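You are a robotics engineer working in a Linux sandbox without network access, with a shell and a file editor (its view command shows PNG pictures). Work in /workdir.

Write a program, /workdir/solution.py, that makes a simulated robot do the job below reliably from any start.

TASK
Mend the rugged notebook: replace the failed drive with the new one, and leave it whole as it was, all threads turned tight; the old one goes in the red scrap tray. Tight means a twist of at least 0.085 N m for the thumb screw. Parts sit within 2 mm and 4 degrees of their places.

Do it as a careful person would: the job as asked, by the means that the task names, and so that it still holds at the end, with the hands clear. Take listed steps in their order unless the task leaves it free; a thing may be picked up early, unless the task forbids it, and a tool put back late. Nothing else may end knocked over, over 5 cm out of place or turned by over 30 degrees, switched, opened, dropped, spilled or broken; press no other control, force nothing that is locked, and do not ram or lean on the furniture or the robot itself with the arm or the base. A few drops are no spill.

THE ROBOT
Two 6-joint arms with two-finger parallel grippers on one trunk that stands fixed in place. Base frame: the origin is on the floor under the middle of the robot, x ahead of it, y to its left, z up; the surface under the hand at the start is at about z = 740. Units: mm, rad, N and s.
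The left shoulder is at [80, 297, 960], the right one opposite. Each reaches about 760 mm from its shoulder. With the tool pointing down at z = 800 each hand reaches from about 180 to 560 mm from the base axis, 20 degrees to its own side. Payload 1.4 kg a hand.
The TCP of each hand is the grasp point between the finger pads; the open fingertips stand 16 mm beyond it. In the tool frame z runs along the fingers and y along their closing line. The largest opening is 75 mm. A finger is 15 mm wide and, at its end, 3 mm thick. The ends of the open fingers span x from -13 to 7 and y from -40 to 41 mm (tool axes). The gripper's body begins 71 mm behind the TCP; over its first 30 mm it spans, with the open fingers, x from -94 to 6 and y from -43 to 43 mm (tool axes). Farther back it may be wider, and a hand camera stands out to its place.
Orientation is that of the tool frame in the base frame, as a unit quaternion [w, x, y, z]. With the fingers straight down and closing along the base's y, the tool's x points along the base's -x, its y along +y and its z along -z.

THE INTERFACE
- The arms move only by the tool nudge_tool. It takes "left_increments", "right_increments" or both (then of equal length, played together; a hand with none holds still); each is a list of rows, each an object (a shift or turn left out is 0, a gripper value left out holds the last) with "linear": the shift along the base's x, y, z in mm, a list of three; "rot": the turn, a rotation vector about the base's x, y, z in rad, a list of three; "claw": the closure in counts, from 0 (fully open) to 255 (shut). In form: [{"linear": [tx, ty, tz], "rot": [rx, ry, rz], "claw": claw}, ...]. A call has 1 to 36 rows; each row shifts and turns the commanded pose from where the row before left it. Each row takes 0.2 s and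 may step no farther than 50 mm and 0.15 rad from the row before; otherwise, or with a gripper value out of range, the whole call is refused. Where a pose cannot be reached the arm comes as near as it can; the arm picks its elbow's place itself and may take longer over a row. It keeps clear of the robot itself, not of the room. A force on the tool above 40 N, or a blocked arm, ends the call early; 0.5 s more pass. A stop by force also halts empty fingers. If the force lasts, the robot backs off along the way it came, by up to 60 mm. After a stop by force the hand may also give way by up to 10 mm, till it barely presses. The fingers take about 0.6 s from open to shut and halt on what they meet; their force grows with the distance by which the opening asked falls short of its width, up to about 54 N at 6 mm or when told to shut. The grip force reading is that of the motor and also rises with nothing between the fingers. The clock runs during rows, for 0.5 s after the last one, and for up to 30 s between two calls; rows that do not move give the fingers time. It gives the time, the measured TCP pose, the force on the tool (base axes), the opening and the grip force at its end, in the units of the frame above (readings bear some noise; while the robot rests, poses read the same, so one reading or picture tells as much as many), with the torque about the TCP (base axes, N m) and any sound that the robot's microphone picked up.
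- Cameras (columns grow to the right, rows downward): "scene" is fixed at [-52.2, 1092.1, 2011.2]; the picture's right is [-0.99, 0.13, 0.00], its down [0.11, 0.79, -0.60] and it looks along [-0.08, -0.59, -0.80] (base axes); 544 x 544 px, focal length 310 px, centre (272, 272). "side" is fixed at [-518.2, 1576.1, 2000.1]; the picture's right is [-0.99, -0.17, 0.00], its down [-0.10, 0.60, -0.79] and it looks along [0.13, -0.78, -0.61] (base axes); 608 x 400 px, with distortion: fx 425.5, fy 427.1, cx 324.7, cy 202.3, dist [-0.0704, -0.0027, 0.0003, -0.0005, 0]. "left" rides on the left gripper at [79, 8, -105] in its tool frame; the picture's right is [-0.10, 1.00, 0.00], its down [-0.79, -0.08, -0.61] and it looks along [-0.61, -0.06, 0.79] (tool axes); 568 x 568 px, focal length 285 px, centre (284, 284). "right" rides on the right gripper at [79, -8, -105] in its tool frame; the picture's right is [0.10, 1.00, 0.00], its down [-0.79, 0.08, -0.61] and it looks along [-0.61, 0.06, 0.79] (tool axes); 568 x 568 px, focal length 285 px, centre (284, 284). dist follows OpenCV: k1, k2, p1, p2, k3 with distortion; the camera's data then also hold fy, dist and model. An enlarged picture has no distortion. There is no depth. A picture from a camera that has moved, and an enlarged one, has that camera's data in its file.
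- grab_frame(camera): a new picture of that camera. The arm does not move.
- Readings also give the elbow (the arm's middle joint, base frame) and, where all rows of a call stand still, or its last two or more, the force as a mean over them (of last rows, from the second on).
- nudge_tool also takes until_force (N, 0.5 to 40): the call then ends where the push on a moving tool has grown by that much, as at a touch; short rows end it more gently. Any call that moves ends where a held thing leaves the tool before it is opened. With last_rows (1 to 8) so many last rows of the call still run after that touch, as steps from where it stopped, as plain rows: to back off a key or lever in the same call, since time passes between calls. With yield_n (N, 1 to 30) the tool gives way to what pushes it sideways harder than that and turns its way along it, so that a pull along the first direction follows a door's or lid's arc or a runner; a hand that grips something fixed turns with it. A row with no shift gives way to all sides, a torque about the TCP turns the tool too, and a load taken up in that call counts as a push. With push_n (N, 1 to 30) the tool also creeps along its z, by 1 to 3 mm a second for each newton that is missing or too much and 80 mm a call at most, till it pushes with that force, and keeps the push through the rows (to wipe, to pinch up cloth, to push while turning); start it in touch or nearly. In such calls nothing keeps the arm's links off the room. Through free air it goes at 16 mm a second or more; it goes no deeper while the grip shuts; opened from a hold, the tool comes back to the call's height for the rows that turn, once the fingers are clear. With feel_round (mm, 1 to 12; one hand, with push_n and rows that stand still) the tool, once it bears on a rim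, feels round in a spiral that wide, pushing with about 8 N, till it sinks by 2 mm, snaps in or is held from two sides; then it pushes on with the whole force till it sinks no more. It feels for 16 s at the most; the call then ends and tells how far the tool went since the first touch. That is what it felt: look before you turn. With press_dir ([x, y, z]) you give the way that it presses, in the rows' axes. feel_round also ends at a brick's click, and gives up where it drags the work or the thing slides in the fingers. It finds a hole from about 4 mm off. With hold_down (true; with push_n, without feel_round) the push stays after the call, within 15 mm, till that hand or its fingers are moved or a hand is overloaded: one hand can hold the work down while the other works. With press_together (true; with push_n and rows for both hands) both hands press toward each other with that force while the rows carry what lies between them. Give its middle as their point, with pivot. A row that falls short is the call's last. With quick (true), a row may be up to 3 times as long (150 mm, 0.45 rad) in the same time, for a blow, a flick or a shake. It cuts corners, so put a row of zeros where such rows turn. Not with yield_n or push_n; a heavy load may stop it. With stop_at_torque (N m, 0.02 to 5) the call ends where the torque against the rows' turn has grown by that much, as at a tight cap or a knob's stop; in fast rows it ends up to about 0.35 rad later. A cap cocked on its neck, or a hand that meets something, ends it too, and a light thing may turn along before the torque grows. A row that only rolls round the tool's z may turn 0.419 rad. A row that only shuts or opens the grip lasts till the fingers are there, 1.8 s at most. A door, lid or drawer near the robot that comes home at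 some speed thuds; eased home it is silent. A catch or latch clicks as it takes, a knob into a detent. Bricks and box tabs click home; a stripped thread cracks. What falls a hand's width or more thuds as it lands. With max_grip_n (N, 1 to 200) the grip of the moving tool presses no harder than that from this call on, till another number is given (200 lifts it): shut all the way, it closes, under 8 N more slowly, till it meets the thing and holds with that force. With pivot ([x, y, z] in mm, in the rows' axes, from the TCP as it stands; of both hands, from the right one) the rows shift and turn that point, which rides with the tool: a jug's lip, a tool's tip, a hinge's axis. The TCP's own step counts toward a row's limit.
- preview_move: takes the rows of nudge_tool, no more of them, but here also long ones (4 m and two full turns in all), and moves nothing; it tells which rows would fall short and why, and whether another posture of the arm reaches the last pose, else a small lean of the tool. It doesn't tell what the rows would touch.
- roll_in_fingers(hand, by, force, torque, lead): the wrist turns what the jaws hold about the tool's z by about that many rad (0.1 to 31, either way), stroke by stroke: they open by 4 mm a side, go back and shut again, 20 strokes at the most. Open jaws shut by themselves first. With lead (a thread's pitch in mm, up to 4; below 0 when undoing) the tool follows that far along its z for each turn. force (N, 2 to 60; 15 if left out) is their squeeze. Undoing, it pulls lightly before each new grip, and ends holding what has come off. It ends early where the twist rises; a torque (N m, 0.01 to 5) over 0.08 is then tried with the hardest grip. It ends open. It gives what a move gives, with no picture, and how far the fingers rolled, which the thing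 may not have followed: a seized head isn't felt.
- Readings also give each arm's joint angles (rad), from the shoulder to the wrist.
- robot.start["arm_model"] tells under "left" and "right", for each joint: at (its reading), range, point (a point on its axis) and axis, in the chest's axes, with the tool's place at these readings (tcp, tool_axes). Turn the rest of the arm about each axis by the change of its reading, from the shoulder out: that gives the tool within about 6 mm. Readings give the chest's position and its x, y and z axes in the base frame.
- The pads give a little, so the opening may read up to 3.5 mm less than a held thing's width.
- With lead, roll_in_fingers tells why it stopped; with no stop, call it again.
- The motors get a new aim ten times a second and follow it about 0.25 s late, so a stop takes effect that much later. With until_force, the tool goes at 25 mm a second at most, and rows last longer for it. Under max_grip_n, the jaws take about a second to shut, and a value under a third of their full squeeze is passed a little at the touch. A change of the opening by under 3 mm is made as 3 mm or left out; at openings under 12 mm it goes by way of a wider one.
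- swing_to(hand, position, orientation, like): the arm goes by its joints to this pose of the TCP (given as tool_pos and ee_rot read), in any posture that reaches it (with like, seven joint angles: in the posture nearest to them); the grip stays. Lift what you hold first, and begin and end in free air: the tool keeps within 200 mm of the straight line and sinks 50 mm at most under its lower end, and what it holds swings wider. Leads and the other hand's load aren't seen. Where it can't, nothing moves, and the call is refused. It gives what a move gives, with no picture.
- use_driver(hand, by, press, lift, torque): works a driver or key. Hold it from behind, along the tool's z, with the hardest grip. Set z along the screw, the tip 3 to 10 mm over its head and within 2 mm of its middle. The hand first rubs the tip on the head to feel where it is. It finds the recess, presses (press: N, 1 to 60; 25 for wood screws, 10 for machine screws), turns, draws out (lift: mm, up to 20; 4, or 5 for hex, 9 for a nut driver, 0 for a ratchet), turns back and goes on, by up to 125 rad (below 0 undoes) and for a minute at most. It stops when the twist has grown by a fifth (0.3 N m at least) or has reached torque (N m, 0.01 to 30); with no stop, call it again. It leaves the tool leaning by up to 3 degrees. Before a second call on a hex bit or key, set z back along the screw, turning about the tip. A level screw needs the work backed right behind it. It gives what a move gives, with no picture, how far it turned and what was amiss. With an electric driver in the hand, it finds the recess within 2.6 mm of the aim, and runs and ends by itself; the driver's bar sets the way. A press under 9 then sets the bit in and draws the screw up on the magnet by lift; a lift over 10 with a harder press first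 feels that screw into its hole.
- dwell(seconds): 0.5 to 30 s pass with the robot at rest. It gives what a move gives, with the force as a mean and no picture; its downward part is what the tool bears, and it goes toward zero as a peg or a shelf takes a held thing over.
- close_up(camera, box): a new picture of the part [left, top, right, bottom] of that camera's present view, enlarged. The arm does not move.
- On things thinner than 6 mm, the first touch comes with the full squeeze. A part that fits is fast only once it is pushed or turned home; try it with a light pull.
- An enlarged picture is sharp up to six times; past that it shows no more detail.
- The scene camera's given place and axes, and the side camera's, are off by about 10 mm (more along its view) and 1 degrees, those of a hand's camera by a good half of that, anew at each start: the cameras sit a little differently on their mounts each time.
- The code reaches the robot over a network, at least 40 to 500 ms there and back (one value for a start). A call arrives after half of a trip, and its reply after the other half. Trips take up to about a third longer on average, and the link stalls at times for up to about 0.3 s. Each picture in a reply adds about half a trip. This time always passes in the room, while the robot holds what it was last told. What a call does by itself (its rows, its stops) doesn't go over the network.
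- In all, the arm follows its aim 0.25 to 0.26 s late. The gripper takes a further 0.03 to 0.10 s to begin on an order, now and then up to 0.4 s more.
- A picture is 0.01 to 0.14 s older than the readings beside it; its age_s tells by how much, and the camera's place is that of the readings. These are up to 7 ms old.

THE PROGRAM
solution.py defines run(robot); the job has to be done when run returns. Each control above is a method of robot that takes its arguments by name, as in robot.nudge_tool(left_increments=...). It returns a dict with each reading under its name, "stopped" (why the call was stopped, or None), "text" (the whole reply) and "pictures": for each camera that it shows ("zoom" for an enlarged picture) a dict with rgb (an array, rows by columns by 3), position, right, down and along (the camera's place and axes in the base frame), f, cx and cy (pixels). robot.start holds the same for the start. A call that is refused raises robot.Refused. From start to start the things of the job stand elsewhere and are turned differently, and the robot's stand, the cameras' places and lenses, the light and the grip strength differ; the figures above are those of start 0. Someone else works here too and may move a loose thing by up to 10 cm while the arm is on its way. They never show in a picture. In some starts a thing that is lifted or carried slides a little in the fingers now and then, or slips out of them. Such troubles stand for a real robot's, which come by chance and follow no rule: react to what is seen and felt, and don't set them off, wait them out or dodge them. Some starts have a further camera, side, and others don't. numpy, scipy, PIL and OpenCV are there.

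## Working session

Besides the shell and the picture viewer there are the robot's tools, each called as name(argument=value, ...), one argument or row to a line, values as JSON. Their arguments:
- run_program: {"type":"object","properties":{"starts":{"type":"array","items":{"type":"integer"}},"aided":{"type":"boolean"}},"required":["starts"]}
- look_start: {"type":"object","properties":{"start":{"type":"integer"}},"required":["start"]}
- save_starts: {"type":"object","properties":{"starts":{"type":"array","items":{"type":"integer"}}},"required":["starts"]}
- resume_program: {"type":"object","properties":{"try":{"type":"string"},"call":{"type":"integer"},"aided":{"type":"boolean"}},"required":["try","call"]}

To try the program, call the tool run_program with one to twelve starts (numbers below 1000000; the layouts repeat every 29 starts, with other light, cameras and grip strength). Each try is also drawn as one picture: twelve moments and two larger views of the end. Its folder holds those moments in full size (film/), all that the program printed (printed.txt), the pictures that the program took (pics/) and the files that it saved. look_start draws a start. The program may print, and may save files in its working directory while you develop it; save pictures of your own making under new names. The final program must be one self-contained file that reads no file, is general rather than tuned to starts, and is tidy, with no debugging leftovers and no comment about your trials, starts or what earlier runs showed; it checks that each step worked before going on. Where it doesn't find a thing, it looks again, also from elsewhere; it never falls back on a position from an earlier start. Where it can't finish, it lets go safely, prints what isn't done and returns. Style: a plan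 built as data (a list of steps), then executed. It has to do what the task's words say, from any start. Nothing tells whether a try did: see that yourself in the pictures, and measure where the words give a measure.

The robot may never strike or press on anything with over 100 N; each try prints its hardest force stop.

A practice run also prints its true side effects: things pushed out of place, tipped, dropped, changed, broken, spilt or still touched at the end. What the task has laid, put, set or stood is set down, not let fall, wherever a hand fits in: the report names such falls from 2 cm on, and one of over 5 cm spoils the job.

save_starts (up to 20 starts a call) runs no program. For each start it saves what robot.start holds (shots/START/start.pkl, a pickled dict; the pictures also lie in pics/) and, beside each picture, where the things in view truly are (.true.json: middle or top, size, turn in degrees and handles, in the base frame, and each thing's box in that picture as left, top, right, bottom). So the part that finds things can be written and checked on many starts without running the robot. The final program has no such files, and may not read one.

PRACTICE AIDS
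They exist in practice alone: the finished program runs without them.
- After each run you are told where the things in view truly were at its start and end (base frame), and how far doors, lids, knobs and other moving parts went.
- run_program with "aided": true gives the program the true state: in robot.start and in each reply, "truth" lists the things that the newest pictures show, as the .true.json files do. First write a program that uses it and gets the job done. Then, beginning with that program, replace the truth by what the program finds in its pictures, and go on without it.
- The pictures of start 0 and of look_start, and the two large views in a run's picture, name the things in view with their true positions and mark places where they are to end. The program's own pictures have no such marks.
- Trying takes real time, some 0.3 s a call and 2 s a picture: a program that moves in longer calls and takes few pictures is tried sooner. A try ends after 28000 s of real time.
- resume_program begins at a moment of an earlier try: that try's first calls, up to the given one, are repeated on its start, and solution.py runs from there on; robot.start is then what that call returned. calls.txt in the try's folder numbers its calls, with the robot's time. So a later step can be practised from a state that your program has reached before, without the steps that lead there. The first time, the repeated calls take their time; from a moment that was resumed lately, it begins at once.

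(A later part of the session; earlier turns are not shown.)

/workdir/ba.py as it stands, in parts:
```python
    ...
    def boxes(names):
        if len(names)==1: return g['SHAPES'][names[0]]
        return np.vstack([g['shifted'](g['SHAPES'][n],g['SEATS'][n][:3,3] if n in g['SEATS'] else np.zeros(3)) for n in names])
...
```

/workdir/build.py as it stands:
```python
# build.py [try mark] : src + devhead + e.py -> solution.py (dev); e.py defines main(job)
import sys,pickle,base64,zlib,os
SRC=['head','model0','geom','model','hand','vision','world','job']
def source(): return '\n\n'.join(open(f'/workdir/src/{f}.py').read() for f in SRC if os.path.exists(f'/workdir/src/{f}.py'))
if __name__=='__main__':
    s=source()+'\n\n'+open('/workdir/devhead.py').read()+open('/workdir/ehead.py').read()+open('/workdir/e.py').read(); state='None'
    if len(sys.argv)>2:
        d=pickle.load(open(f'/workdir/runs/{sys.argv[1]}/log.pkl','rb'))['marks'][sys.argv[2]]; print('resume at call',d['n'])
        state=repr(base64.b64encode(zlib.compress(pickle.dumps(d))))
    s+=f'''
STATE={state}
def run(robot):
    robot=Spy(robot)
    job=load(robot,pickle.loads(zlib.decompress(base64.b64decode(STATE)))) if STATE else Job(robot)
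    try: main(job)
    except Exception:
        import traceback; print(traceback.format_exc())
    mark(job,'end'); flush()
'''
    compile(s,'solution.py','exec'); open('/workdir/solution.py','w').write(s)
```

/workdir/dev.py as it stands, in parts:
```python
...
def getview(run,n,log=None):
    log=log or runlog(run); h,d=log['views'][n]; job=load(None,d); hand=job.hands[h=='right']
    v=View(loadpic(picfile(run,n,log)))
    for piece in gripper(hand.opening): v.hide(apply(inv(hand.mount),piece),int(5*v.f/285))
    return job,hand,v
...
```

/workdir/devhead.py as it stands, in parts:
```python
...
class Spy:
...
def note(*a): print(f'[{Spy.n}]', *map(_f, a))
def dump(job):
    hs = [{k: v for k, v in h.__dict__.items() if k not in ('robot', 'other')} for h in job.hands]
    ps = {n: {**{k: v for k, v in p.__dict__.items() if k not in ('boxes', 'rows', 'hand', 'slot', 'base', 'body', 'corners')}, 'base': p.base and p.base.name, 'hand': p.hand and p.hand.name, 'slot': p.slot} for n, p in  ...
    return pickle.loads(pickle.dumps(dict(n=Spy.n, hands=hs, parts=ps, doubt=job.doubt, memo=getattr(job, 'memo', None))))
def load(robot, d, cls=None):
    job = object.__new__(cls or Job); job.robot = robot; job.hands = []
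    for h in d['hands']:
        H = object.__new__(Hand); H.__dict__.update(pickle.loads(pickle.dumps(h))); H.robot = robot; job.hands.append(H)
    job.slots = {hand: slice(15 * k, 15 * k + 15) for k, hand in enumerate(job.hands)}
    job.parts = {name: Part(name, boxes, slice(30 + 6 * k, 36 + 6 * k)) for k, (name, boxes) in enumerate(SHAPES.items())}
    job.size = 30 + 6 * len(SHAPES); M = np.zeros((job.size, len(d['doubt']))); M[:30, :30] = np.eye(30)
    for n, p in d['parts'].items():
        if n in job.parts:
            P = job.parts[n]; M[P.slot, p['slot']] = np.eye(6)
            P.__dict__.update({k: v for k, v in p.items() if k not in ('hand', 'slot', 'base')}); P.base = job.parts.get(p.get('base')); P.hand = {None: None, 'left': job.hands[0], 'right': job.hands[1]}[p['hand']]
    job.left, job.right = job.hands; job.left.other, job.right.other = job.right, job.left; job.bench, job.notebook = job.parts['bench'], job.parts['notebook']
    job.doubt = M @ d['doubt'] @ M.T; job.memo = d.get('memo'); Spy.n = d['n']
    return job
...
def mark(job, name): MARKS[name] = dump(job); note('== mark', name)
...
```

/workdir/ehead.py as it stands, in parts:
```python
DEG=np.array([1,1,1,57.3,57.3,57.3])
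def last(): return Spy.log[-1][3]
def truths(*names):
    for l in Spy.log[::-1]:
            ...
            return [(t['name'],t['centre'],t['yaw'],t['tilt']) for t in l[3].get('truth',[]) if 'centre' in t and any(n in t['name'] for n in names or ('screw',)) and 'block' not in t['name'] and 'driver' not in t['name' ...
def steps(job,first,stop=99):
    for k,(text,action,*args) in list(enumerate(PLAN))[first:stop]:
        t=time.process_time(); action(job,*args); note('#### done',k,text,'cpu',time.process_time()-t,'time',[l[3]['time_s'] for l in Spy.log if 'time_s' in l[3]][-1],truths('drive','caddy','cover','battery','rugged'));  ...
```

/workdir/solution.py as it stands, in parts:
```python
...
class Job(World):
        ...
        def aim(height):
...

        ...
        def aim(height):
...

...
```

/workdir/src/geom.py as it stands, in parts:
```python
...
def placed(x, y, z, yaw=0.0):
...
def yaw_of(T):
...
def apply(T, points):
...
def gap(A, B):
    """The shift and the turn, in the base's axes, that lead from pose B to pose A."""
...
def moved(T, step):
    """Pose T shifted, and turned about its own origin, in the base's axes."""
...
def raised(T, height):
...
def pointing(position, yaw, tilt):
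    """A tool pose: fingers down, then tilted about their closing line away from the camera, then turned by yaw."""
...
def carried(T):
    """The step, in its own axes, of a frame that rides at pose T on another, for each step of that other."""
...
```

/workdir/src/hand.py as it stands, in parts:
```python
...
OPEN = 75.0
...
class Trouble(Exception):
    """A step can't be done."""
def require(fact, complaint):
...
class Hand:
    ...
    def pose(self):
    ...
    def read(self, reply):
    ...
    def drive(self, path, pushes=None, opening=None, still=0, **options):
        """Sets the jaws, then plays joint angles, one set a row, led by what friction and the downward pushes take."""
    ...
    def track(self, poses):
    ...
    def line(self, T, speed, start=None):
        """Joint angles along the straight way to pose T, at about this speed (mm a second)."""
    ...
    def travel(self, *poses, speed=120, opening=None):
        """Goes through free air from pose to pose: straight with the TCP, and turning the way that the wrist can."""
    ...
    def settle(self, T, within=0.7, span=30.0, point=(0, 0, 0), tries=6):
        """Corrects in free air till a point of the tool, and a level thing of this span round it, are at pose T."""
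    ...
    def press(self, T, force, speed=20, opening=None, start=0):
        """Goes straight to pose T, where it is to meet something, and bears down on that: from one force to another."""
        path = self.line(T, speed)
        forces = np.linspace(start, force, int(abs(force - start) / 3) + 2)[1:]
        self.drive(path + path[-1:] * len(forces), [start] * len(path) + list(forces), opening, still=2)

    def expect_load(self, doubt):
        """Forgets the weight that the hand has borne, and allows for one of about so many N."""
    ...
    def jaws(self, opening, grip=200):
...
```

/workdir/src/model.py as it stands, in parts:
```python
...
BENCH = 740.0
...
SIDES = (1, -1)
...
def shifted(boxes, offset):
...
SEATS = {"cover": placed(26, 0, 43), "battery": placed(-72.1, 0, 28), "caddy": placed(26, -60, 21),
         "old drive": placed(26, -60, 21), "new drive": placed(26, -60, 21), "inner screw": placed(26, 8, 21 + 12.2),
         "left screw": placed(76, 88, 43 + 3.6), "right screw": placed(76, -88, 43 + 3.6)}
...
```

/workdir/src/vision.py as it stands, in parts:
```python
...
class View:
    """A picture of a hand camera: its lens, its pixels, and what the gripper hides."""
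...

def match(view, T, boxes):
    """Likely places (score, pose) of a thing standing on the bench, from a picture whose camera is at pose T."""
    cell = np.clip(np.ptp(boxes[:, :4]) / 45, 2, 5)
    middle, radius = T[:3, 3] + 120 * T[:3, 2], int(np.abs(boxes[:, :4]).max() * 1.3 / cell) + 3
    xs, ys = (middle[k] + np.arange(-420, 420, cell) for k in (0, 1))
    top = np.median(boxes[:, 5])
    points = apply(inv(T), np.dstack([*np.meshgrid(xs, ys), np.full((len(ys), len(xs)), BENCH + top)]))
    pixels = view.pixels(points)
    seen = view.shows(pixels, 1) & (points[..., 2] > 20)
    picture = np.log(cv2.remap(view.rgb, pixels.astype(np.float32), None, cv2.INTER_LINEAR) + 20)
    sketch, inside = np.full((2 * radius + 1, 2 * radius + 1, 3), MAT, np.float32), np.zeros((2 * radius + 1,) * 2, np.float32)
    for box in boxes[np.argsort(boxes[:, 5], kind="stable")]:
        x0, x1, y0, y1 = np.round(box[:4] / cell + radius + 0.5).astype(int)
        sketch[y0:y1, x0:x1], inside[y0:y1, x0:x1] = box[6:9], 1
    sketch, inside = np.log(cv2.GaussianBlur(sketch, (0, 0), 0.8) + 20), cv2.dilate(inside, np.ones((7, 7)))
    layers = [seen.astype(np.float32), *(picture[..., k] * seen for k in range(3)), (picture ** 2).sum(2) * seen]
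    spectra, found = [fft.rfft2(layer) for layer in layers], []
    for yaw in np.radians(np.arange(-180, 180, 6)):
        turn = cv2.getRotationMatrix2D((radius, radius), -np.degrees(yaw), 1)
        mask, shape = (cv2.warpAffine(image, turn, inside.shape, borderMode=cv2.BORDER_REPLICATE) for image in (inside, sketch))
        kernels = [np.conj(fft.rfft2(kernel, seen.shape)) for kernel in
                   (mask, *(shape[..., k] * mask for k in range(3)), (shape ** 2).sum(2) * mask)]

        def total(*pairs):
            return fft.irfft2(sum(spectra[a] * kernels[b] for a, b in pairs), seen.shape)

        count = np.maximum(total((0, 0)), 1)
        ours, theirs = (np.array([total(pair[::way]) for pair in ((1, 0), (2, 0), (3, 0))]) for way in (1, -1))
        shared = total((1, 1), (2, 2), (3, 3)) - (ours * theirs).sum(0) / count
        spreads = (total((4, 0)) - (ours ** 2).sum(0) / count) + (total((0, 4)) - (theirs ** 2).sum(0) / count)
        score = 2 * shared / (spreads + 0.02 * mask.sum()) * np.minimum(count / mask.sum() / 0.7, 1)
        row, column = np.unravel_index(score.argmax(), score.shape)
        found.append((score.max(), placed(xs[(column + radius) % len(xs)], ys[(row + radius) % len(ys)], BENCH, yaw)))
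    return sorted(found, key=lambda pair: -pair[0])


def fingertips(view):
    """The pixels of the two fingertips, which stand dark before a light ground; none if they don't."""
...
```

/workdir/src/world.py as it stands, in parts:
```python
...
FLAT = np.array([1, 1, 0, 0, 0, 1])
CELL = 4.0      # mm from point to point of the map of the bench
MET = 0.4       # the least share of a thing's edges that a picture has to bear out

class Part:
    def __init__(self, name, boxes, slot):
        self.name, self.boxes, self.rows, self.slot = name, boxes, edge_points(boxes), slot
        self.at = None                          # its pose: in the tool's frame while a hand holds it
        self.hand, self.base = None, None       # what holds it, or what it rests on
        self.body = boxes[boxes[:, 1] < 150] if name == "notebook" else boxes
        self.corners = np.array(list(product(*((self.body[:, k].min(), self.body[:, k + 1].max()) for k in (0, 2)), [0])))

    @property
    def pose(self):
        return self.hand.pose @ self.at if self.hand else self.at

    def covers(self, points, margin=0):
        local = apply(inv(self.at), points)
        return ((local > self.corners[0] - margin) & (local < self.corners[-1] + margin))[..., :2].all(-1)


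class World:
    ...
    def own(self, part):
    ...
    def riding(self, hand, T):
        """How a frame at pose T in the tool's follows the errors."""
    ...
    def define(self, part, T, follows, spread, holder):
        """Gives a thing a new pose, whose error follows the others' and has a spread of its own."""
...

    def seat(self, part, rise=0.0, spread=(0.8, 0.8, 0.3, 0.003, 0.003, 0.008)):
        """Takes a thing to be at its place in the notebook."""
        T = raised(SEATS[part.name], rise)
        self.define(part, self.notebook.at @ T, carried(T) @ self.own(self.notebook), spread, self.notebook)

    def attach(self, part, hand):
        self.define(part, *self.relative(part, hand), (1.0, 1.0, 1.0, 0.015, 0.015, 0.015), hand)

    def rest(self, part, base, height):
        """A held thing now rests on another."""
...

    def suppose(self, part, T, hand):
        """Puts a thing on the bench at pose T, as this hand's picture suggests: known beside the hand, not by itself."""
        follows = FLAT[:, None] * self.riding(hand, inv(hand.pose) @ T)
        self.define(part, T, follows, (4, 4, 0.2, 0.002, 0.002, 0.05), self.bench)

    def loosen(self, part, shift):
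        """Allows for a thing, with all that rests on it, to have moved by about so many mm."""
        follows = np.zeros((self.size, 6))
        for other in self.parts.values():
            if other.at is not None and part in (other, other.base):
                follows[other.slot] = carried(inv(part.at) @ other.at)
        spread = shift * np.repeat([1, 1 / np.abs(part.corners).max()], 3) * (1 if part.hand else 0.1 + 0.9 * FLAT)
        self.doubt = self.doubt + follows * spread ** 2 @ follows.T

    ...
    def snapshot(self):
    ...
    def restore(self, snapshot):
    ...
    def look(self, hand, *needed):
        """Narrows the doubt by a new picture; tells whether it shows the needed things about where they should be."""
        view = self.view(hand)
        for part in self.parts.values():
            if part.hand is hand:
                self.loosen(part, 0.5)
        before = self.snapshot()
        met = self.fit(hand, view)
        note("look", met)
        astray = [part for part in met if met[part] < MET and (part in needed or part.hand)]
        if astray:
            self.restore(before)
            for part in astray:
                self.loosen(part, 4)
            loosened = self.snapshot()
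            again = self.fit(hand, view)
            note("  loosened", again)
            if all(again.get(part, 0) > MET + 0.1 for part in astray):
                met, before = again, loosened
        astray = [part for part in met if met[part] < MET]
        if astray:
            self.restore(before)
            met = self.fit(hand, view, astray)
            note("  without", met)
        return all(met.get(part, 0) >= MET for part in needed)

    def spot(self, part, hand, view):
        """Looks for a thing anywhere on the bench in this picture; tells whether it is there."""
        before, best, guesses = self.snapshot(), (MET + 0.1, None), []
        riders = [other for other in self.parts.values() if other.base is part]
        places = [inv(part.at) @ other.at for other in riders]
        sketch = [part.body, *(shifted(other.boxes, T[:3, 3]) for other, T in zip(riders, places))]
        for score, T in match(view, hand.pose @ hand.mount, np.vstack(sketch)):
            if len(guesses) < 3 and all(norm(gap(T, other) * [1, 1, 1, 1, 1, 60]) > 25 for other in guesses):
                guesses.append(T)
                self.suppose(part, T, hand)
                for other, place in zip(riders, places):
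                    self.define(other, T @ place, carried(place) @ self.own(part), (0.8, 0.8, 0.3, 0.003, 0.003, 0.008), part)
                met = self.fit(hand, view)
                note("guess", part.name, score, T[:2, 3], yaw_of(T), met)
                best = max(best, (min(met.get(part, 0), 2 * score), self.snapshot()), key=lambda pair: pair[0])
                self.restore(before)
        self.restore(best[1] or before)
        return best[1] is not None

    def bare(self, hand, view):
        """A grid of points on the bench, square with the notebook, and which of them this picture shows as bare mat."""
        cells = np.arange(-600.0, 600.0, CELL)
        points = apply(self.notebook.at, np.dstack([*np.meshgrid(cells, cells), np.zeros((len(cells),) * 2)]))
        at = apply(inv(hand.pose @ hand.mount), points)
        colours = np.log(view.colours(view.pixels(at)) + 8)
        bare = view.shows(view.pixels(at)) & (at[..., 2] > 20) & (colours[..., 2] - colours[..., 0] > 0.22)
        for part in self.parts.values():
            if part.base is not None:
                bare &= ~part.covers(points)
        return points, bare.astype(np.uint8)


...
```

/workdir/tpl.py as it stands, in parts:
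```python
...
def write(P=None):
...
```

```bash
cd /workdir && python - <<'EOF'
p='src/hand.py'; s=open(p).read()
s=s.replace('''        path = self.line(T, speed)
        forces''','''        path = self.line(T, speed, max(self.pose, raised(T, 2), key=lambda begin: begin[2, 3]))
        forces''')
open(p,'w').write(s)

p='src/vision.py'; s=open(p).read()
s=s.replace('''def match(view, T, boxes):
    """Likely places (score, pose) of a thing standing on the bench, from a picture whose camera is at pose T."""
''','''def match(view, T, boxes, level, place, within):
    """Likely poses (score, pose) of a thing that stands at this level near a place, in a picture taken from pose T."""
''')
s=s.replace('''    middle, radius = T[:3, 3] + 120 * T[:3, 2], int(np.abs(boxes[:, :4]).max() * 1.3 / cell) + 3
    xs, ys = (middle[k] + np.arange(-420, 420, cell) for k in (0, 1))
    top = np.median(boxes[:, 5])
    points = apply(inv(T), np.dstack([*np.meshgrid(xs, ys), np.full((len(ys), len(xs)), BENCH + top)]))
''','''    radius = int(np.abs(boxes[:, :4]).max() * 1.3 / cell) + 3
    span = 2 * int(within / cell) + 1
    xs, ys = (place[k] + cell * (np.arange(span + 2 * radius) - span // 2 - radius) for k in (0, 1))
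    points = apply(inv(T), np.dstack([*np.meshgrid(xs, ys), np.full((len(ys), len(xs)), level + np.median(boxes[:, 5]))]))
''')
s=s.replace('''    spectra, found = [fft.rfft2(layer) for layer in layers], []
''','''    size = (fft.next_fast_len(len(xs)),) * 2
    spectra, found = [fft.rfft2(layer, size) for layer in layers], []
''')
s=s.replace('fft.rfft2(kernel, seen.shape)','fft.rfft2(kernel, size)').replace('for a, b in pairs), seen.shape)','for a, b in pairs), size)[:span, :span]')
s=s.replace('placed(xs[(column + radius) % len(xs)], ys[(row + radius) % len(ys)], BENCH, yaw)))\n    return sorted(found, key=lambda pair: -pair[0])','''placed(xs[column + radius], ys[row + radius], level, yaw)))
    distinct = []
    for score, guess in sorted(found, key=lambda pair: -pair[0]):
        if all(norm(gap(guess, other) * [1, 1, 1, 1, 1, 60]) > 25 for _, other in distinct):
            distinct.append((score, guess))
    return distinct[:3]''')
open(p,'w').write(s)

p='src/world.py'; s=open(p).read()
s=s.replace('''        self.hand, self.base = None, None       # what holds it, or what it rests on
''','''        self.hand, self.base = None, None       # what holds it, or what it rests on
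        self.origin, self.goal = None, None     # the sites that it is being taken from and to
''')
a=s.index('    def suppose('); b=s.index('    def loosen(')
s=s[:a]+'''    def suppose(self, part, T, hand, askew):
        """Puts a thing at pose T, as this hand's picture suggests: known beside the hand, not by itself."""
        base = next((other for other in map(self.parts.get, BASES) if other.base and other.covers(T[:3, 3])
                     and other is not part and T[2, 3] > other.at[2, 3] + 2), self.bench)
        follows = self.riding(hand, inv(hand.pose) @ T) * (1 if askew else FLAT[:, None])
        self.define(part, T, follows, (4, 4, 4, 0.05, 0.05, 0.05) if askew else (4, 4, 0.2, 0.002, 0.002, 0.05), base)

'''+s[b:]
a=s.index('    def spot('); b=s.index('    def bare(')
s=s[:a]+'''    def spot(self, part, hand, place, within, levels, poses=()):
        """Looks for a thing near a place: level at one of these heights, or else askew; tells whether it is there."""
        view, before, best = self.view(hand), self.snapshot(), (MET + 0.1, None)
        riders = {other: inv(part.at) @ other.at for other in self.parts.values() if other.base is part}
        sketch = np.vstack([part.body, *(shifted(other.boxes, T[:3, 3]) for other, T in riders.items())])
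        guesses = [(1, T) for T in poses]
        for level in levels:
            guesses += match(view, hand.pose @ hand.mount, sketch, level, place, within)
        for score, T in guesses:
            self.suppose(part, T, hand, len(levels) > 1)
            for other, on in riders.items():
                self.define(other, T @ on, carried(on) @ self.own(part), SEATED, part)
            met = self.fit(hand, view)
            note("guess", part.name, score, T[:3, 3], yaw_of(T), met, gap(part.at, T) * DEG)
            best = max(best, (min(met.get(part, 0), 2 * score), self.snapshot()), key=lambda pair: pair[0])
            self.restore(before)
        self.restore(best[1] or before)
        return best[1] is not None

'''+s[b:]
s=s.replace('spread=(0.8, 0.8, 0.3, 0.003, 0.003, 0.008)','spread=SEATED')
s=s.replace('''

class Part:''','''SEATED = (0.8, 0.8, 0.3, 0.003, 0.003, 0.008)       # the spread of a part's pose in its seat
BASES = ("notebook", "tray", "battery")

Site = namedtuple("Site", "base at")


class Part:''',1)
s=s.replace('''    def attach(self, part, hand):
''','''    def attach(self, part, hand):
        part.origin = Site(part.base, inv(part.base.at) @ part.at)
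''')
s=s.replace('''        """Narrows the doubt by a new picture; tells whether it shows the needed things about where they should be."""''','''        """Narrows the doubt by a new picture; gives those of the needed things that aren't where they should be."""''')
s=s.replace('return all(met.get(part, 0) >= MET for part in needed)','return [part for part in needed if met.get(part, 0) < MET]')
open(p,'w').write(s)
EOF
cat > src/job.py <<'EOF'
# ---------------------------------------------------------------- the skills

QUARTER = np.pi / 2
DRIVE_GRIPS = (0, 0, 10.8), [(-QUARTER, 5.2), (QUARTER, 5.2), (0, 22), (np.pi, 22)]
GRIPS = {   # the spot that the fingertips reach down to; for each way of taking the thing, the hand's yaw and the width
    "battery": ((0, 0, 19.8), [(-QUARTER, 51.6), (QUARTER, 51.6)]),
    "cover": ((0, 0, 4.8), [(-QUARTER, 11.6), (QUARTER, 11.6)]),
    "caddy": ((0, -39.4, 13.2), [(0, 5), (np.pi, 5)]),
    "old drive": DRIVE_GRIPS, "new drive": DRIVE_GRIPS}
TILTS = (0.25, 0.35, 0.45, 0.0, 0.6)
ENTRY = {"battery": 18.5, "cover": 5.5, "caddy": 10, "new drive": 6.5}      # how far over its seat a part first meets it
RIM = (-52, -131, 46)       # where the other hand holds the notebook down
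SCREWS = {"cover": ("left screw", "right screw"), "caddy": ("inner screw",)}
PITCH, THREAD, HEAD = 0.7, 5.0, 12.8        # of a thumb screw: mm a turn, how far it runs in, its width in the jaws
LEFT_AREA, RIGHT_AREA = (-60, 230), (-140, -220)    # beside the notebook: where parts wait, where they change hands
SAFE = BENCH + 75
ATTEMPTS = 5


class Unseen(Trouble):
    """A picture doesn't show a thing where it should be."""

    def __init__(self, part, hand):
        super().__init__(f"I don't see the {part.name} where it should be")
        self.part, self.hand = part, hand


def pinching(spot, yaw, tilt):
    """The tool pose whose fingertips reach down to a spot and close on what stands on it."""
    T = pointing((0, 0, 0), yaw, tilt)
    T[:3, 3] = np.array(spot) - [*apply(T, (0.5, 0, 12.5))[:2], apply(T, [(6, 0, 16), (-6, 0, 16)])[:, 2].min()]
    return T


class Job(World):

    # -- getting about

    def held(self, hand):
        return next((part for part in self.parts.values() if part.hand is hand), None)

    def fly(self, hand, T):
        """Goes to pose T over everything that stands on the bench."""
        part = self.held(hand)
        low = apply(part.at, part.corners) if part else np.array([(0, 0, 20)])
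        ends = [raised(end, max(SAFE - apply(end, low)[:, 2].min(), 0)) for end in (hand.pose, T)]
        stops = [stop for stop, before in zip([*ends, T], [hand.pose, *ends]) if norm(gap(stop, before) * [1, 1, 1, 99, 99, 99]) > 2]
        hand.travel(*stops, speed=110 if part else 170)

    def retire(self, hand):
        """Takes a hand out of the other's way."""
        T = pointing((310, 420 * hand.side, 980), 0, 0.2)
        if norm(gap(T, hand.pose)[:3]) > 30:
            self.fly(hand, T)

    def hover(self, hand, place, height=240, yaw=0.0, tilt=0.05):
        """Brings a hand high over a place on the bench, or as near to that as it can, leaning toward the place."""
        T = pointing((max(place[0] - 30, 260), place[1], BENCH + height), yaw, tilt)
        bearing = hand.bearing(T)
        nearer = [placed(*place[:2], BENCH, bearing) @ pointing((-30 - 300 * lean, 0, height), 0, lean) for lean in (0.2, 0.35, 0.5, 0.7)]
        self.retire(hand.other)
        self.fly(hand, next(filter(hand.reaches, [T, *nearer]), nearer[-1]))

    def see(self, hand, *needed):
        for part in self.look(hand, *needed):
            raise Unseen(part, hand)

    def align(self, hand, part, aim, within, **where):
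        """Looks and corrects in turn till the tool is at the pose that aim() gives."""
        for _ in range(4):
            before = aim()
            self.see(hand, part)
            was = hand.links
            miss = hand.settle(aim(), within, **where)
            note("  align", miss, gap(aim(), hand.pose) * DEG)
            if np.abs(hand.links - was).max() < 0.01 and norm(gap(aim(), before)[:3]) < 1:
                return

    # -- finding

    def calibrate(self, hand):
        """Finds how the camera truly sits on the gripper, from the fingertips before the wall."""
        for height, tilt in ((1080, 1.15), (1120, 1.25), (1150, 1.05)):
            hand.travel(pointing((380, 300 * hand.side, height), 0, tilt), speed=200)
            rays, tips = [], []
            for opening in (25, OPEN):
                hand.drive([], opening=opening, still=3)
                view = View(self.robot.close_up(camera=hand.name, box=[150, 130, 430, 410])["pictures"]["zoom"])
                rays += [view.rays(pixel)[:2] for pixel in fingertips(view)]
                tips += [(6, side * (hand.opening / 2 + 1.57), 15.5) for side in (-1, 1)]

            def misses(step):
                at = apply(inv(moved(hand.mount, step)), tips)
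                return np.r_[1400 * (at[:, :2] / at[:, 2:] - rays).ravel(), step[:3] / 6, step[3:] / 0.01]

            fit = least_squares(misses, np.zeros(6)) if len(rays) == len(tips) else None
            note("calibrate", fit and fit.cost, fit and fit.x * DEG)
            if fit and fit.cost < 20:
                hand.mount = moved(hand.mount, fit.x)
                return
        raise Trouble(f"I don't see the {hand.name} fingertips")

    def find(self, part, hand, place, within=300, levels=(BENCH,), poses=()):
        """Looks for a thing round a place, from one side after the other."""
        for offset in ((0, 0), (70, 0), (0, 110), (0, -110), (-70, 0), (120, 100), (120, -100)):
            self.hover(hand, np.add(place[:2], offset))
            if self.spot(part, hand, place, within, levels, poses):
                return
        raise Trouble(f"I don't find the {part.name}")

    def survey(self):
        for hand in self.hands:
            self.calibrate(hand)
        self.notebook.at = pose()
        for name in SEATS.keys() - {"new drive"}:
            self.seat(self.parts[name])
        self.find(self.notebook, self.left, (410, 190))
        for hand, place, *how in ((self.left, (20, 0, 0), 160, 0, 0.2), (self.left, (30, 20, 0), 120, -QUARTER, 0.25),
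                                  (self.right, (-70, -130, 0), 190, 0.7, 0.3), (self.right, (-10, -120, 0), 110, 0.7, 0.7)):
            self.hover(hand, apply(self.notebook.at, place), *how)
            self.see(hand, self.notebook)

    def sites(self, hand, area, shape, yaws, leaving=None):
        """Yields free places on the bench for a thing of this shape, the nearest to an area first; looks farther if need be."""
        middle, bare = apply(self.notebook.at, (*area, 0)), 0
        for ahead, aside in ((0, 50), (110, 110), (0, 160)):
            self.hover(hand, middle + (ahead, aside * hand.side, 0))
            points, seen = self.bare(hand, self.view(hand))
            bare, found = bare | seen, []
            if leaving:
                bare[leaving.covers(points, 10)] = 1
            for yaw in yaws:
                outline = apply(placed(0, 0, 0, yaw), shape.corners + 12 * np.sign(shape.corners))[:, :2] / CELL + 40
                kernel = cv2.fillConvexPoly(np.zeros((81, 81), np.uint8), cv2.convexHull(np.int32(outline.round())), 1)
                free = points[::3, ::3][cv2.erode(bare, kernel)[::3, ::3] > 0]
                found += [(norm(at - middle), placed(*at[:2], 0, yaw + yaw_of(self.notebook.at))) for at in free]
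            note("sites", len(found))
            yield from (Site(self.bench, T) for _, T in sorted(found, key=lambda pair: pair[0])[:200])

    # -- taking

    def grips(self, part, hand, T, tilts=TILTS):
        """The ways (the tool's pose on the thing, the width) in which a hand can hold a thing that is at pose T."""
        spot, ways = GRIPS[part.name]
        for (yaw, width), tilt in product(ways, tilts):
            if self.reaches(hand, T @ pinching(spot, yaw, tilt)):
                yield pinching(spot, yaw, tilt), width

    def reaches(self, hand, T):
        return hand.reaches(T) and hand.reaches(raised(T, 70))

    def route(self, part, hand, sites, start=None, **how):
        """The grip, its width and the first of these sites to which a hand can take a thing; None if there is none."""
        grips = list(self.grips(part, hand, part.at if start is None else start, **how))
        for site in sites if grips else ():
            for grip, width in grips:
                if self.reaches(hand, site.base.at @ site.at @ grip):
                    return grip, width, site
        return None

    def grasp(self, part, hand, grip, width):
        self.retire(hand.other)
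        self.fly(hand, raised(part.at @ grip, 60))
        hand.jaws(OPEN)
        self.see(hand, part)
        hand.travel(raised(part.at @ grip, 20), speed=70)
        self.align(hand, part, lambda: raised(part.at @ grip, 18), 1.0)
        hand.press(part.at @ grip, 1, 25, width + 12)
        note("  at grip", gap(hand.pose, part.at @ grip) * DEG, hand.force)
        hand.jaws(0)
        note("  shut", hand.opening, gap(hand.pose, part.at @ grip) * DEG)
        require(-3.5 < hand.opening - width < 1.5, f"the fingers have missed the {part.name}")
        self.attach(part, hand)
        self.look(hand)
        for screw in SCREWS.get(part.name, ()):
            self.parts[screw].at = self.parts[screw].base = None

    def lift(self, part):
        """Lifts a thing that should be free; one that its screws still hold isn't forced."""
        hand, start = part.hand, part.hand.pose
        if part.origin.base is self.notebook:
            hand.drive(hand.line(raised(start, 16), 20), 0, still=2)
            note("  lifted", gap(hand.pose, start) * DEG, hand.force)
            if hand.pose[2, 3] < start[2, 3] + 4:
                hand.press(start, 0)
                self.release(part, part.origin)
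                for screw in SCREWS[part.name]:
                    self.undo(screw)
                raise Trouble(f"the {part.name} doesn't come up")
        hand.drive(hand.line(raised(start, 35), 30), 0, still=1)
        hand.expect_load(2)

    def pull(self, part):
        """Pulls a clipped part straight up, while the other hand holds the notebook down."""
        hand, other = part.hand, part.hand.other
        hold = pinching(RIM, other.bearing(self.notebook.at @ pose(RIM)) - yaw_of(self.notebook.at) - 0.1, 0.85)
        other.jaws(0)
        self.fly(other, self.notebook.at @ moved(hold, (-30, -35, 40)))
        self.look(other)
        other.travel(raised(self.notebook.at @ hold, 12), raised(self.notebook.at @ hold, 7), speed=60)
        other.settle(raised(self.notebook.at @ hold, 5), 2.5)
        other.press(self.notebook.at @ hold, 20)
        note("  holding", gap(other.pose, self.notebook.at @ hold) * DEG, other.force)
        start = hand.pose
        try:
            hand.drive(hand.line(raised(start, 65), 25), 0, still=2)
            note("  pulled", gap(hand.pose, start) * DEG, hand.force)
            if hand.pose[2, 3] < start[2, 3] + 40:
                hand.press(start, 0)
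                raise Trouble(f"the {part.name} doesn't come out")
        finally:
            other.press(self.notebook.at @ hold, 0, start=20)
            other.travel(raised(self.notebook.at @ hold, 12), self.notebook.at @ moved(hold, (-30, -35, 40)), speed=80)
            self.retire(other)
            self.loosen(self.notebook, 1)
        hand.expect_load(2)

    # -- putting

    def holding(self, part, site, height=0):
        """The tool's pose with a held thing so high over a site."""
        return raised(site.base.at @ site.at, height) @ inv(part.at)

    def release(self, part, site):
        hand = part.hand
        self.rest(part, site.base, site.at[2, 3])
        self.withdraw(hand)

    def withdraw(self, hand):
        hand.jaws(hand.opening + 13)
        hand.expect_load(0)
        hand.drive(hand.line(raised(hand.pose, 25), 50), still=1)
        hand.travel(raised(hand.pose, 25), opening=OPEN)

    def put(self, part, site):
        """Sets a held thing down."""
        hand = part.hand
        self.fly(hand, self.holding(part, site, 45))
        self.see(hand, part, *({site.base} & {self.parts["tray"]}))
        hand.travel(self.holding(part, site, 25), speed=50)
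        self.look(hand)
        hand.settle(self.holding(part, site, 22), 2, point=part.at[:3, 3])
        hand.press(self.holding(part, site), 2, 25)
        note("  put", gap(hand.pose, self.holding(part, site)) * DEG, hand.force)
        require(gap(hand.pose, self.holding(part, site))[2] < 6, f"the {part.name} doesn't come down to its place")
        self.release(part, site)
        self.see(hand, part)

    def offset(self, part):
        """How far a part lies beside its seat, and how high over it its highest corner is."""
        T = inv(self.notebook.at @ SEATS[part.name]) @ part.pose
        note("  offset", gap(T, pose()) * DEG, apply(T, part.corners)[:, 2])
        return norm(T[:2, 3]), apply(T, part.corners)[:, 2].max()

    def lower(self, part, seat):
        """Lowers a held part into its seat."""
        hand, entry = part.hand, ENTRY[part.name]
        self.fly(hand, self.holding(part, seat, entry + 25))
        self.see(hand, self.notebook, part)
        mark(self, "over " + part.name)
        for _ in range(6):
            hand.travel(self.holding(part, seat, entry + 4), speed=40)
            self.align(hand, part, lambda: self.holding(part, seat, entry + 3), 0.7,
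                       span=np.abs(part.corners).max(), point=part.at[:3, 3])
            hand.press(self.holding(part, seat, max(entry - 4, 0)), 1, 15)
            self.look(hand)
            if self.offset(part)[1] > entry - 1.5:
                continue
            hand.press(self.holding(part, seat), 3, 15)
            self.look(hand)
            if self.offset(part)[1] < 3:
                return
        raise Trouble(f"the {part.name} doesn't go into its seat")

    def click(self, part, seat):
        """Presses a clip-in part till it is heard to snap home."""
        hand = part.hand
        for force in (16, 24, 31):
            hand.press(self.holding(part, seat), force)
            note("  pressed", force, gap(hand.pose, self.holding(part, seat)) * DEG, hand.force, hand.heard)
            hand.press(self.holding(part, seat), 0, start=force)
            if "snap" in hand.heard:
                return
        raise Trouble(f"the {part.name} doesn't snap home")

    def insert(self, part, seat):
        hand = part.hand
        hand.heard = ""
        self.lower(part, seat)
        if part.name not in SCREWS:
            self.click(part, seat)
        self.release(part, seat)
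        self.loosen(self.notebook, 0.5)
        self.see(hand, part)
        beside, over = self.offset(part)
        require(beside < 2 and over < 2, f"the {part.name} doesn't sit in its place")

    def carry(self, part, hand, sites, **how):
        """Takes a thing to the first of these sites that suits; goes on with one that is on its way already."""
        if part.hand is None:
            route = self.route(part, hand, sites, **how)
            require(route, f"I find no way for the {part.name}")
            grip, width, part.goal = route
            note("route", part.name, hand.name, width, np.arccos(-grip[2, 2]), part.goal.at[:3, 3], yaw_of(part.goal.at))
            clipped = part.base is self.notebook and part.name not in SCREWS and self.offset(part)[1] < 10
            self.grasp(part, hand, grip, width)
            (self.pull if clipped else self.lift)(part)
        (self.insert if part.goal.base is self.notebook else self.put)(part, part.goal)

    def deliver(self, part, hand, sites, **how):
        """Carries a thing with this hand; where that can't reach it, the other hand first sets it down between them."""
        if part.hand is hand.other or not (part.hand or self.route(part, hand, sites, **how)):
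            stops = self.sites(self.right, RIGHT_AREA, part, np.arange(-1.5, 1.6, 0.5), part)
            self.carry(part, hand.other, (stop for stop in stops if self.route(part, hand, sites, stop.base.at @ stop.at, **how)))
        self.carry(part, hand, sites, **how)

    # -- screws

    def stroke(self, hand, seat):
        """The tilt, and the yaws from and to, with which the hand turns a screw farthest in one stroke."""
        bearing, best = hand.bearing(seat) - yaw_of(seat), (0,)
        for tilt in (0.25, 0.35, 0.45, 0.55, 0.65, 0.72):
            ends = []
            for way in SIDES:
                yaws = bearing + way * np.arange(0, 1.55, 0.1)
                ends += list(takewhile(lambda yaw: hand.reaches(seat @ pinching((0, 0, 20), yaw, tilt)), yaws))[-1:]
            if ends:
                best = max(best, (ends[0] - ends[1] - 1.5 * tilt, tilt, ends[1], ends[0]))
        require(best[0] > 0, "a screw is out of reach")
        return best[1:]

    def work(self, screw, way):
        """Turns a thumb screw, stroke by stroke: out till it is free (way 1), or in till it is tight (way -1)."""
        hand = self.left
        self.retire(self.right)
        tilt, *ends = self.stroke(hand, self.notebook.at @ SEATS[screw.name])
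        begin, end = ends[::way]
        note("stroke", tilt, begin, end)

        def grip(yaw, height):
            return self.notebook.at @ SEATS[screw.name] @ pinching((0, 0, 1 + height), yaw, tilt)

        def arc(first, last, height, pace, hop=0):
            shares = np.linspace(0, 1, int(abs(last - first) / pace) + 2)[1:]
            return hand.track(grip(first + (last - first) * s, height + hop * abs(np.sin(np.pi * s)) ** 0.5) for s in shares)

        def inspect(first, last):
            self.seat(screw, THREAD / 2, (0.7, 0.7, 3, 0.05, 0.05, 0.01))
            hand.travel(grip(first, 24), opening=50)
            self.see(hand, self.notebook)
            hand.drive(arc(first, last, 24, 0.28), still=3, quick=True)
            self.see(hand, screw)
            note("  screw", gap(screw.at, self.notebook.at @ SEATS[screw.name]) * DEG, truths())
            return (inv(self.notebook.at @ SEATS[screw.name]) @ screw.at)[2, 3]

        def turn(height, squeeze):
            quick = bool(0.3 < height < THREAD - 1.2)
            hand.drive(arc(begin, end, height, 0.28 if quick else 0.14), 2.5, 0, still=1, max_grip_n=squeeze, quick=quick)
            width, twist = hand.opening, hand.torque[2]
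            note("  turn" if way > 0 else "  screwed", height, squeeze, width, twist, gap(hand.pose, grip(end, height))[:3])
            require(abs(width - HEAD) < 2, f"the fingers have missed the {screw.name}")
            hand.drive(arc(end, begin, height, 0.28, 3), opening=26, still=1, quick=True)
            note("     back", gap(hand.pose, grip(begin, height))[:3])
            return twist

        self.fly(hand, grip(end, 24))
        height = np.clip(inspect(end, begin) * (1 if way > 0 else 1.4), 0, THREAD)
        strokes = int(((THREAD - height if way > 0 else height) / PITCH + 0.3) * 2 * np.pi / abs(end - begin)) + 1
        hand.settle(grip(begin, 20), 1.2)
        hand.drive(hand.line(grip(begin, height), 30), opening=26, still=1)
        twists = []
        for count in range(strokes):
            height = np.clip(height + (end - begin) / 2 / np.pi * PITCH, 0, THREAD)
            twists.append(turn(height, 200 if way > 0 and count == 0 else 22))
        if way < 0:
            free, tight = np.median(twists[:5]), 0
            for _ in range(10):
                tight = tight + 1 if turn(0, 200) > free + 0.1 else 0
                if tight == 2:
                    break
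            require(tight == 2, f"the {screw.name} doesn't get tight")
        hand.drive(hand.line(grip(begin, 24), 50), still=1)
        height = inspect(begin, end)
        require(height > THREAD / 2 if way > 0 else height < 1.5, f"the {screw.name} hasn't run its whole way")

    # -- the steps of the plan

    def undo(self, name):
        self.work(self.parts[name], 1)

    def tighten(self, name):
        self.work(self.parts[name], -1)

    def remove(self, name):
        """Takes a part out of the notebook and sets it down on the left; the cover, with its screws, on the battery."""
        part, battery = self.parts[name], self.parts["battery"]
        if name == "cover":
            sites = [Site(battery, placed(0, 0, battery.boxes[:, 5].max()))]
        else:
            sites = self.sites(self.left, LEFT_AREA, self.parts["cover"] if part is battery else part, (QUARTER, 0))
        self.carry(part, self.left, sites)

    def seek(self, name, place):
        self.find(self.parts[name], self.right, apply(self.notebook.at, (*place, 0)))

    def install(self, name):
        self.deliver(self.parts[name], self.left, [Site(self.notebook, SEATS[name])])

    def scrap(self, name):
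        spots = [Site(self.parts["tray"], placed(x, y, 4, yaw)) for x, y in ((0, 0), (-11, -14), (11, 14)) for yaw in (0, np.pi)]
        self.deliver(self.parts[name], self.right, spots, tilts=(*TILTS, 0.7, 0.8, 0.87))

    # -- mishaps

    def recover(self, trouble):
        """Frees the hands, and looks for what has slipped out of them or isn't where it was."""
        for hand in self.hands:
            part = self.held(hand)
            if part and hand.opening < 2:
                self.drop(part)
            elif part and norm(gap(hand.pose, self.holding(part, part.origin))[:3]) < 6:
                self.release(part, part.origin)
            elif not part and hand.pose[2, 3] < SAFE:
                self.withdraw(hand)
        if isinstance(trouble, Unseen) and not trouble.part.hand:
            part, hand = trouble.part, trouble.hand
            if part.base is self.notebook:
                self.find(self.notebook, hand, self.notebook.at[:3, 3], 150)
            if part.base is not self.notebook or part.name in GRIPS and self.look(hand, part):
                self.find(part, hand, part.at[:3, 3], 150, {BENCH, round(part.at[2, 3] / 3 - BENCH / 3) * 3 + BENCH})

    def drop(self, part):
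        """Looks for a thing that has slipped out of the fingers, below where that happened."""
        hand, fell, origin = part.hand, part.pose, part.origin.base.at @ part.origin.at
        self.suppose(part, placed(*fell[:2, 3], BENCH, yaw_of(fell)), hand, True)
        self.withdraw(hand)
        levels = {BENCH, BENCH + 15, BENCH + 30, BENCH + 46}
        self.find(part, hand, fell[:3, 3], 70, levels, [raised(origin, 3)])

    def attempt(self, action, *arguments):
        """Does a step of the plan, anew after each mishap; tells whether it is done."""
        trouble = None
        for _ in range(ATTEMPTS):
            try:
                if trouble:
                    self.recover(trouble)
                action(self, *arguments)
                return True
            except Trouble as mishap:
                print(mishap)
                mark(self, f"trouble{Spy.n}")
                trouble = mishap
        return False


PLAN = [
    ("find the notebook", Job.survey),
    ("take out the battery", Job.remove, "battery"),
    ("undo the cover's left screw", Job.undo, "left screw"),
    ("undo the cover's right screw", Job.undo, "right screw"),
    ("take off the cover", Job.remove, "cover"),
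    ("undo the caddy's screw", Job.undo, "inner screw"),
    ("take off the caddy", Job.remove, "caddy"),
    ("take out the failed drive", Job.remove, "old drive"),
    ("find the new drive", Job.seek, "new drive", (-140, -280)),
    ("fit the new drive", Job.install, "new drive"),
    ("find the scrap tray", Job.seek, "tray", (60, -300)),
    ("put the failed drive in the tray", Job.scrap, "old drive"),
    ("fit the caddy", Job.install, "caddy"),
    ("tighten the caddy's screw", Job.tighten, "inner screw"),
    ("fit the cover", Job.install, "cover"),
    ("tighten the cover's left screw", Job.tighten, "left screw"),
    ("tighten the cover's right screw", Job.tighten, "right screw"),
    ("fit the battery", Job.install, "battery"),
]
EOF
python - <<'EOF'
p='/workdir/ehead.py'; s=open(p).read()
a=s.index('def steps(')
s=s[:a]+'''def step(job,k,text,action,*args):
    t=time.process_time(); ok=job.attempt(action,*args); note('#### done' if ok else '#### FAILED',k,text,'cpu',time.process_time()-t,'time',[l[3]['time_s'] for l in Spy.log if 'time_s' in l[3]][-1],truths('drive','caddy','cover','battery','rugged')); mark(job,str(k))
    assert ok
def steps(job,first,stop=99):
    for k,(text,action,*args) in list(enumerate(PLAN))[first:stop]: step(job,k,text,action,*args)
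'''
open(p,'w').write(s)
p='/workdir/devhead.py'; s=open(p).read()
s=s.replace("'body', 'corners')}, 'base'","'body', 'corners', 'origin', 'goal')}, 'sites': [x and (x.base.name, x.at) for x in (p.origin, p.goal)], 'base'")
s=s.replace("if k not in ('hand', 'slot', 'base')}); P.base","if k not in ('hand', 'slot', 'base', 'sites')}); P.origin, P.goal = [x and Site(job.parts[x[0]], x[1]) for x in p.get('sites', [None, None])]; P.base")
open(p,'w').write(s)
EOF
cat > e.py <<'EOF'
def main(job):
    steps(job,0,2); steps(job,17); steps(job,8,9); steps(job,10,11)
    step(job,'s','scrap new',Job.scrap,'new drive')
    step(job,'b','battery again',Job.remove,'battery')
EOF
python build.py; python - <<'EOF'
exec(open('/workdir/dev.py').read()); exec(open('/workdir/ehead.py').read())
for run,n,name,place in (('031_start1',13,'notebook',(410,190)),('031_start1',255,'new drive',(295,-115)),('031_start1',289,'tray',(495,-135)),('031_start0',13,'notebook',(410,190))):
    job,hand,v=getview(run,n); job.view=lambda h:v; t=time.time()
    print(job.spot(job.parts[name],hand,place,300,(BENCH,)),time.time()-t, job.parts[name].base.name)
EOF
```

```text
[13] guess notebook 0.65 [435. 155. 740.] 0.00 notebook:0.88 cover:1.00 battery:0.97 left screw:1.00 [ 1.26  8.9  -0.   -0.    0.    0.43]
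[13] guess notebook 0.32 [415. 155. 740.] 0.31 notebook:0.16 cover:0.21 battery:0.08 left screw:0.09 [ 4.15  7.37  0.    0.01 -0.   -8.74]
[13] guess notebook 0.31 [295. 160. 740.] -3.14 notebook:0.30 cover:0.00 battery:0.81 [-7.32  0.94  0.   -0.   -0.    0.41]
True 1.4478378295898438 bench
[255] guess new drive 0.66 [ 290.62 -128.15  740.  ] -0.31 notebook:0.92 cover:1.00 old drive:0.33 new drive:0.89 [ 2.98  2.23  0.01 -0.   -0.   -1.38]
[255] guess new drive 0.58 [ 538.21 -347.26  740.  ] 1.47 notebook:0.92 cover:1.00 old drive:0.20 new drive:0.32 [ 0.82 -0.73 -0.    0.    0.    2.9 ]
[255] guess new drive 0.57 [ 553.55 -384.51  740.  ] -1.47 notebook:0.92 cover:1.00 old drive:0.19 new drive:0.36 [ 1.88  1.39  0.    0.   -0.   -0.34]
True 1.7298781871795654 bench
[289] guess tray 0.72 [ 551.21 -138.31  740.  ] 2.83 notebook:0.85 cover:0.98 old drive:0.84 new drive:0.97 tray:0.91 [ 3.38 -0.95 -0.    0.01  0.01  1.57]
[289] guess tray 0.72 [ 551.21 -138.31  740.  ] -0.31 notebook:0.85 cover:0.98 old drive:0.84 new drive:0.97 tray:0.91 [ 3.38 -0.95 -0.    0.01  0.01  1.57]
[289] guess tray 0.54 [ 551.21 -111.85  740.  ] 1.26 notebook:0.86 cover:0.98 old drive:0.84 new drive:0.97 tray:0.27 [-8.91 -2.59 -0.03 -0.    0.01  1.12]
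True 1.862353801727295 bench
[13] guess notebook 0.47 [535. 205. 740.] 0.00 notebook:0.83 cover:1.00 battery:0.98 left screw:1.00 right screw:1.00 [ 3.24  4.23  0.   -0.    0.   -2.01]
[13] guess notebook 0.38 [545. 190. 740.] -0.31 notebook:0.83 cover:1.00 battery:0.97 left screw:0.45 right screw:0.38 [ 7.45 45.46 -0.    0.   -0.01 19.77]
[13] guess notebook 0.33 [515. 180. 740.] -1.68 notebook:0.16 cover:0.02 battery:0.01 left screw:0.35 right screw:0.00 [19.88  4.4   0.   -0.01  0.    2.86]
True 1.4036295413970947 bench
```

```bash
cd /workdir && python - <<'EOF'
p='src/job.py'; s=open(p).read()
s=s.replace('''                for screw in SCREWS[part.name]:
                    self.undo''','''                for screw in SCREWS.get(part.name, ()):
                    self.undo''')
s=s.replace('''            if "snap" in hand.heard:
                return
        raise Trouble(f"the {part.name} doesn't snap home")
''','''            if "snap" in hand.heard:
                return
        start = hand.pose
        hand.drive(hand.line(raised(start, 8), 20), 0, still=2)
        note("  tried", gap(hand.pose, start) * DEG, hand.force)
        require(hand.pose[2, 3] < start[2, 3] + 3, f"the {part.name} doesn't snap home")
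        hand.press(start, 0)
''')
s=s.replace('''"""Presses a clip-in part till it is heard to snap home."""''','''"""Presses a clip-in part till it is heard to snap home, or else withstands a light pull."""''')
s=s.replace('''        hand.heard = ""
        self.lower(part, seat)
        if part.name not in SCREWS:
            self.click(part, seat)
''','''        if "snap" not in hand.heard:
            self.lower(part, seat)
            if part.name not in SCREWS:
                self.click(part, seat)
''')
s=s.replace('''        self.attach(part, hand)
''','''        self.attach(part, hand)
        hand.heard = ""
''')
open(p,'w').write(s)
EOF
python build.py; cat > ev.sh <<'EOF'
#!/bin/bash
# ev.sh NNN : events of a batch
for d in /workdir/runs/$1_*; do echo "=== $(basename $d)"; grep -v "^\[" $d/printed.txt | grep -v "^ \|^$\|^Traceback" | cut -c1-150 | uniq -c | head -12; grep "STOP\|FAILED\|blocked\|out of reach\|thud" $d/printed.txt | cut -c1-150 | head -12; grep "#### done" $d/printed.txt | tail -1 | cut -c1-90; done
EOF
chmod +x ev.sh
```

```text
(no output)
```

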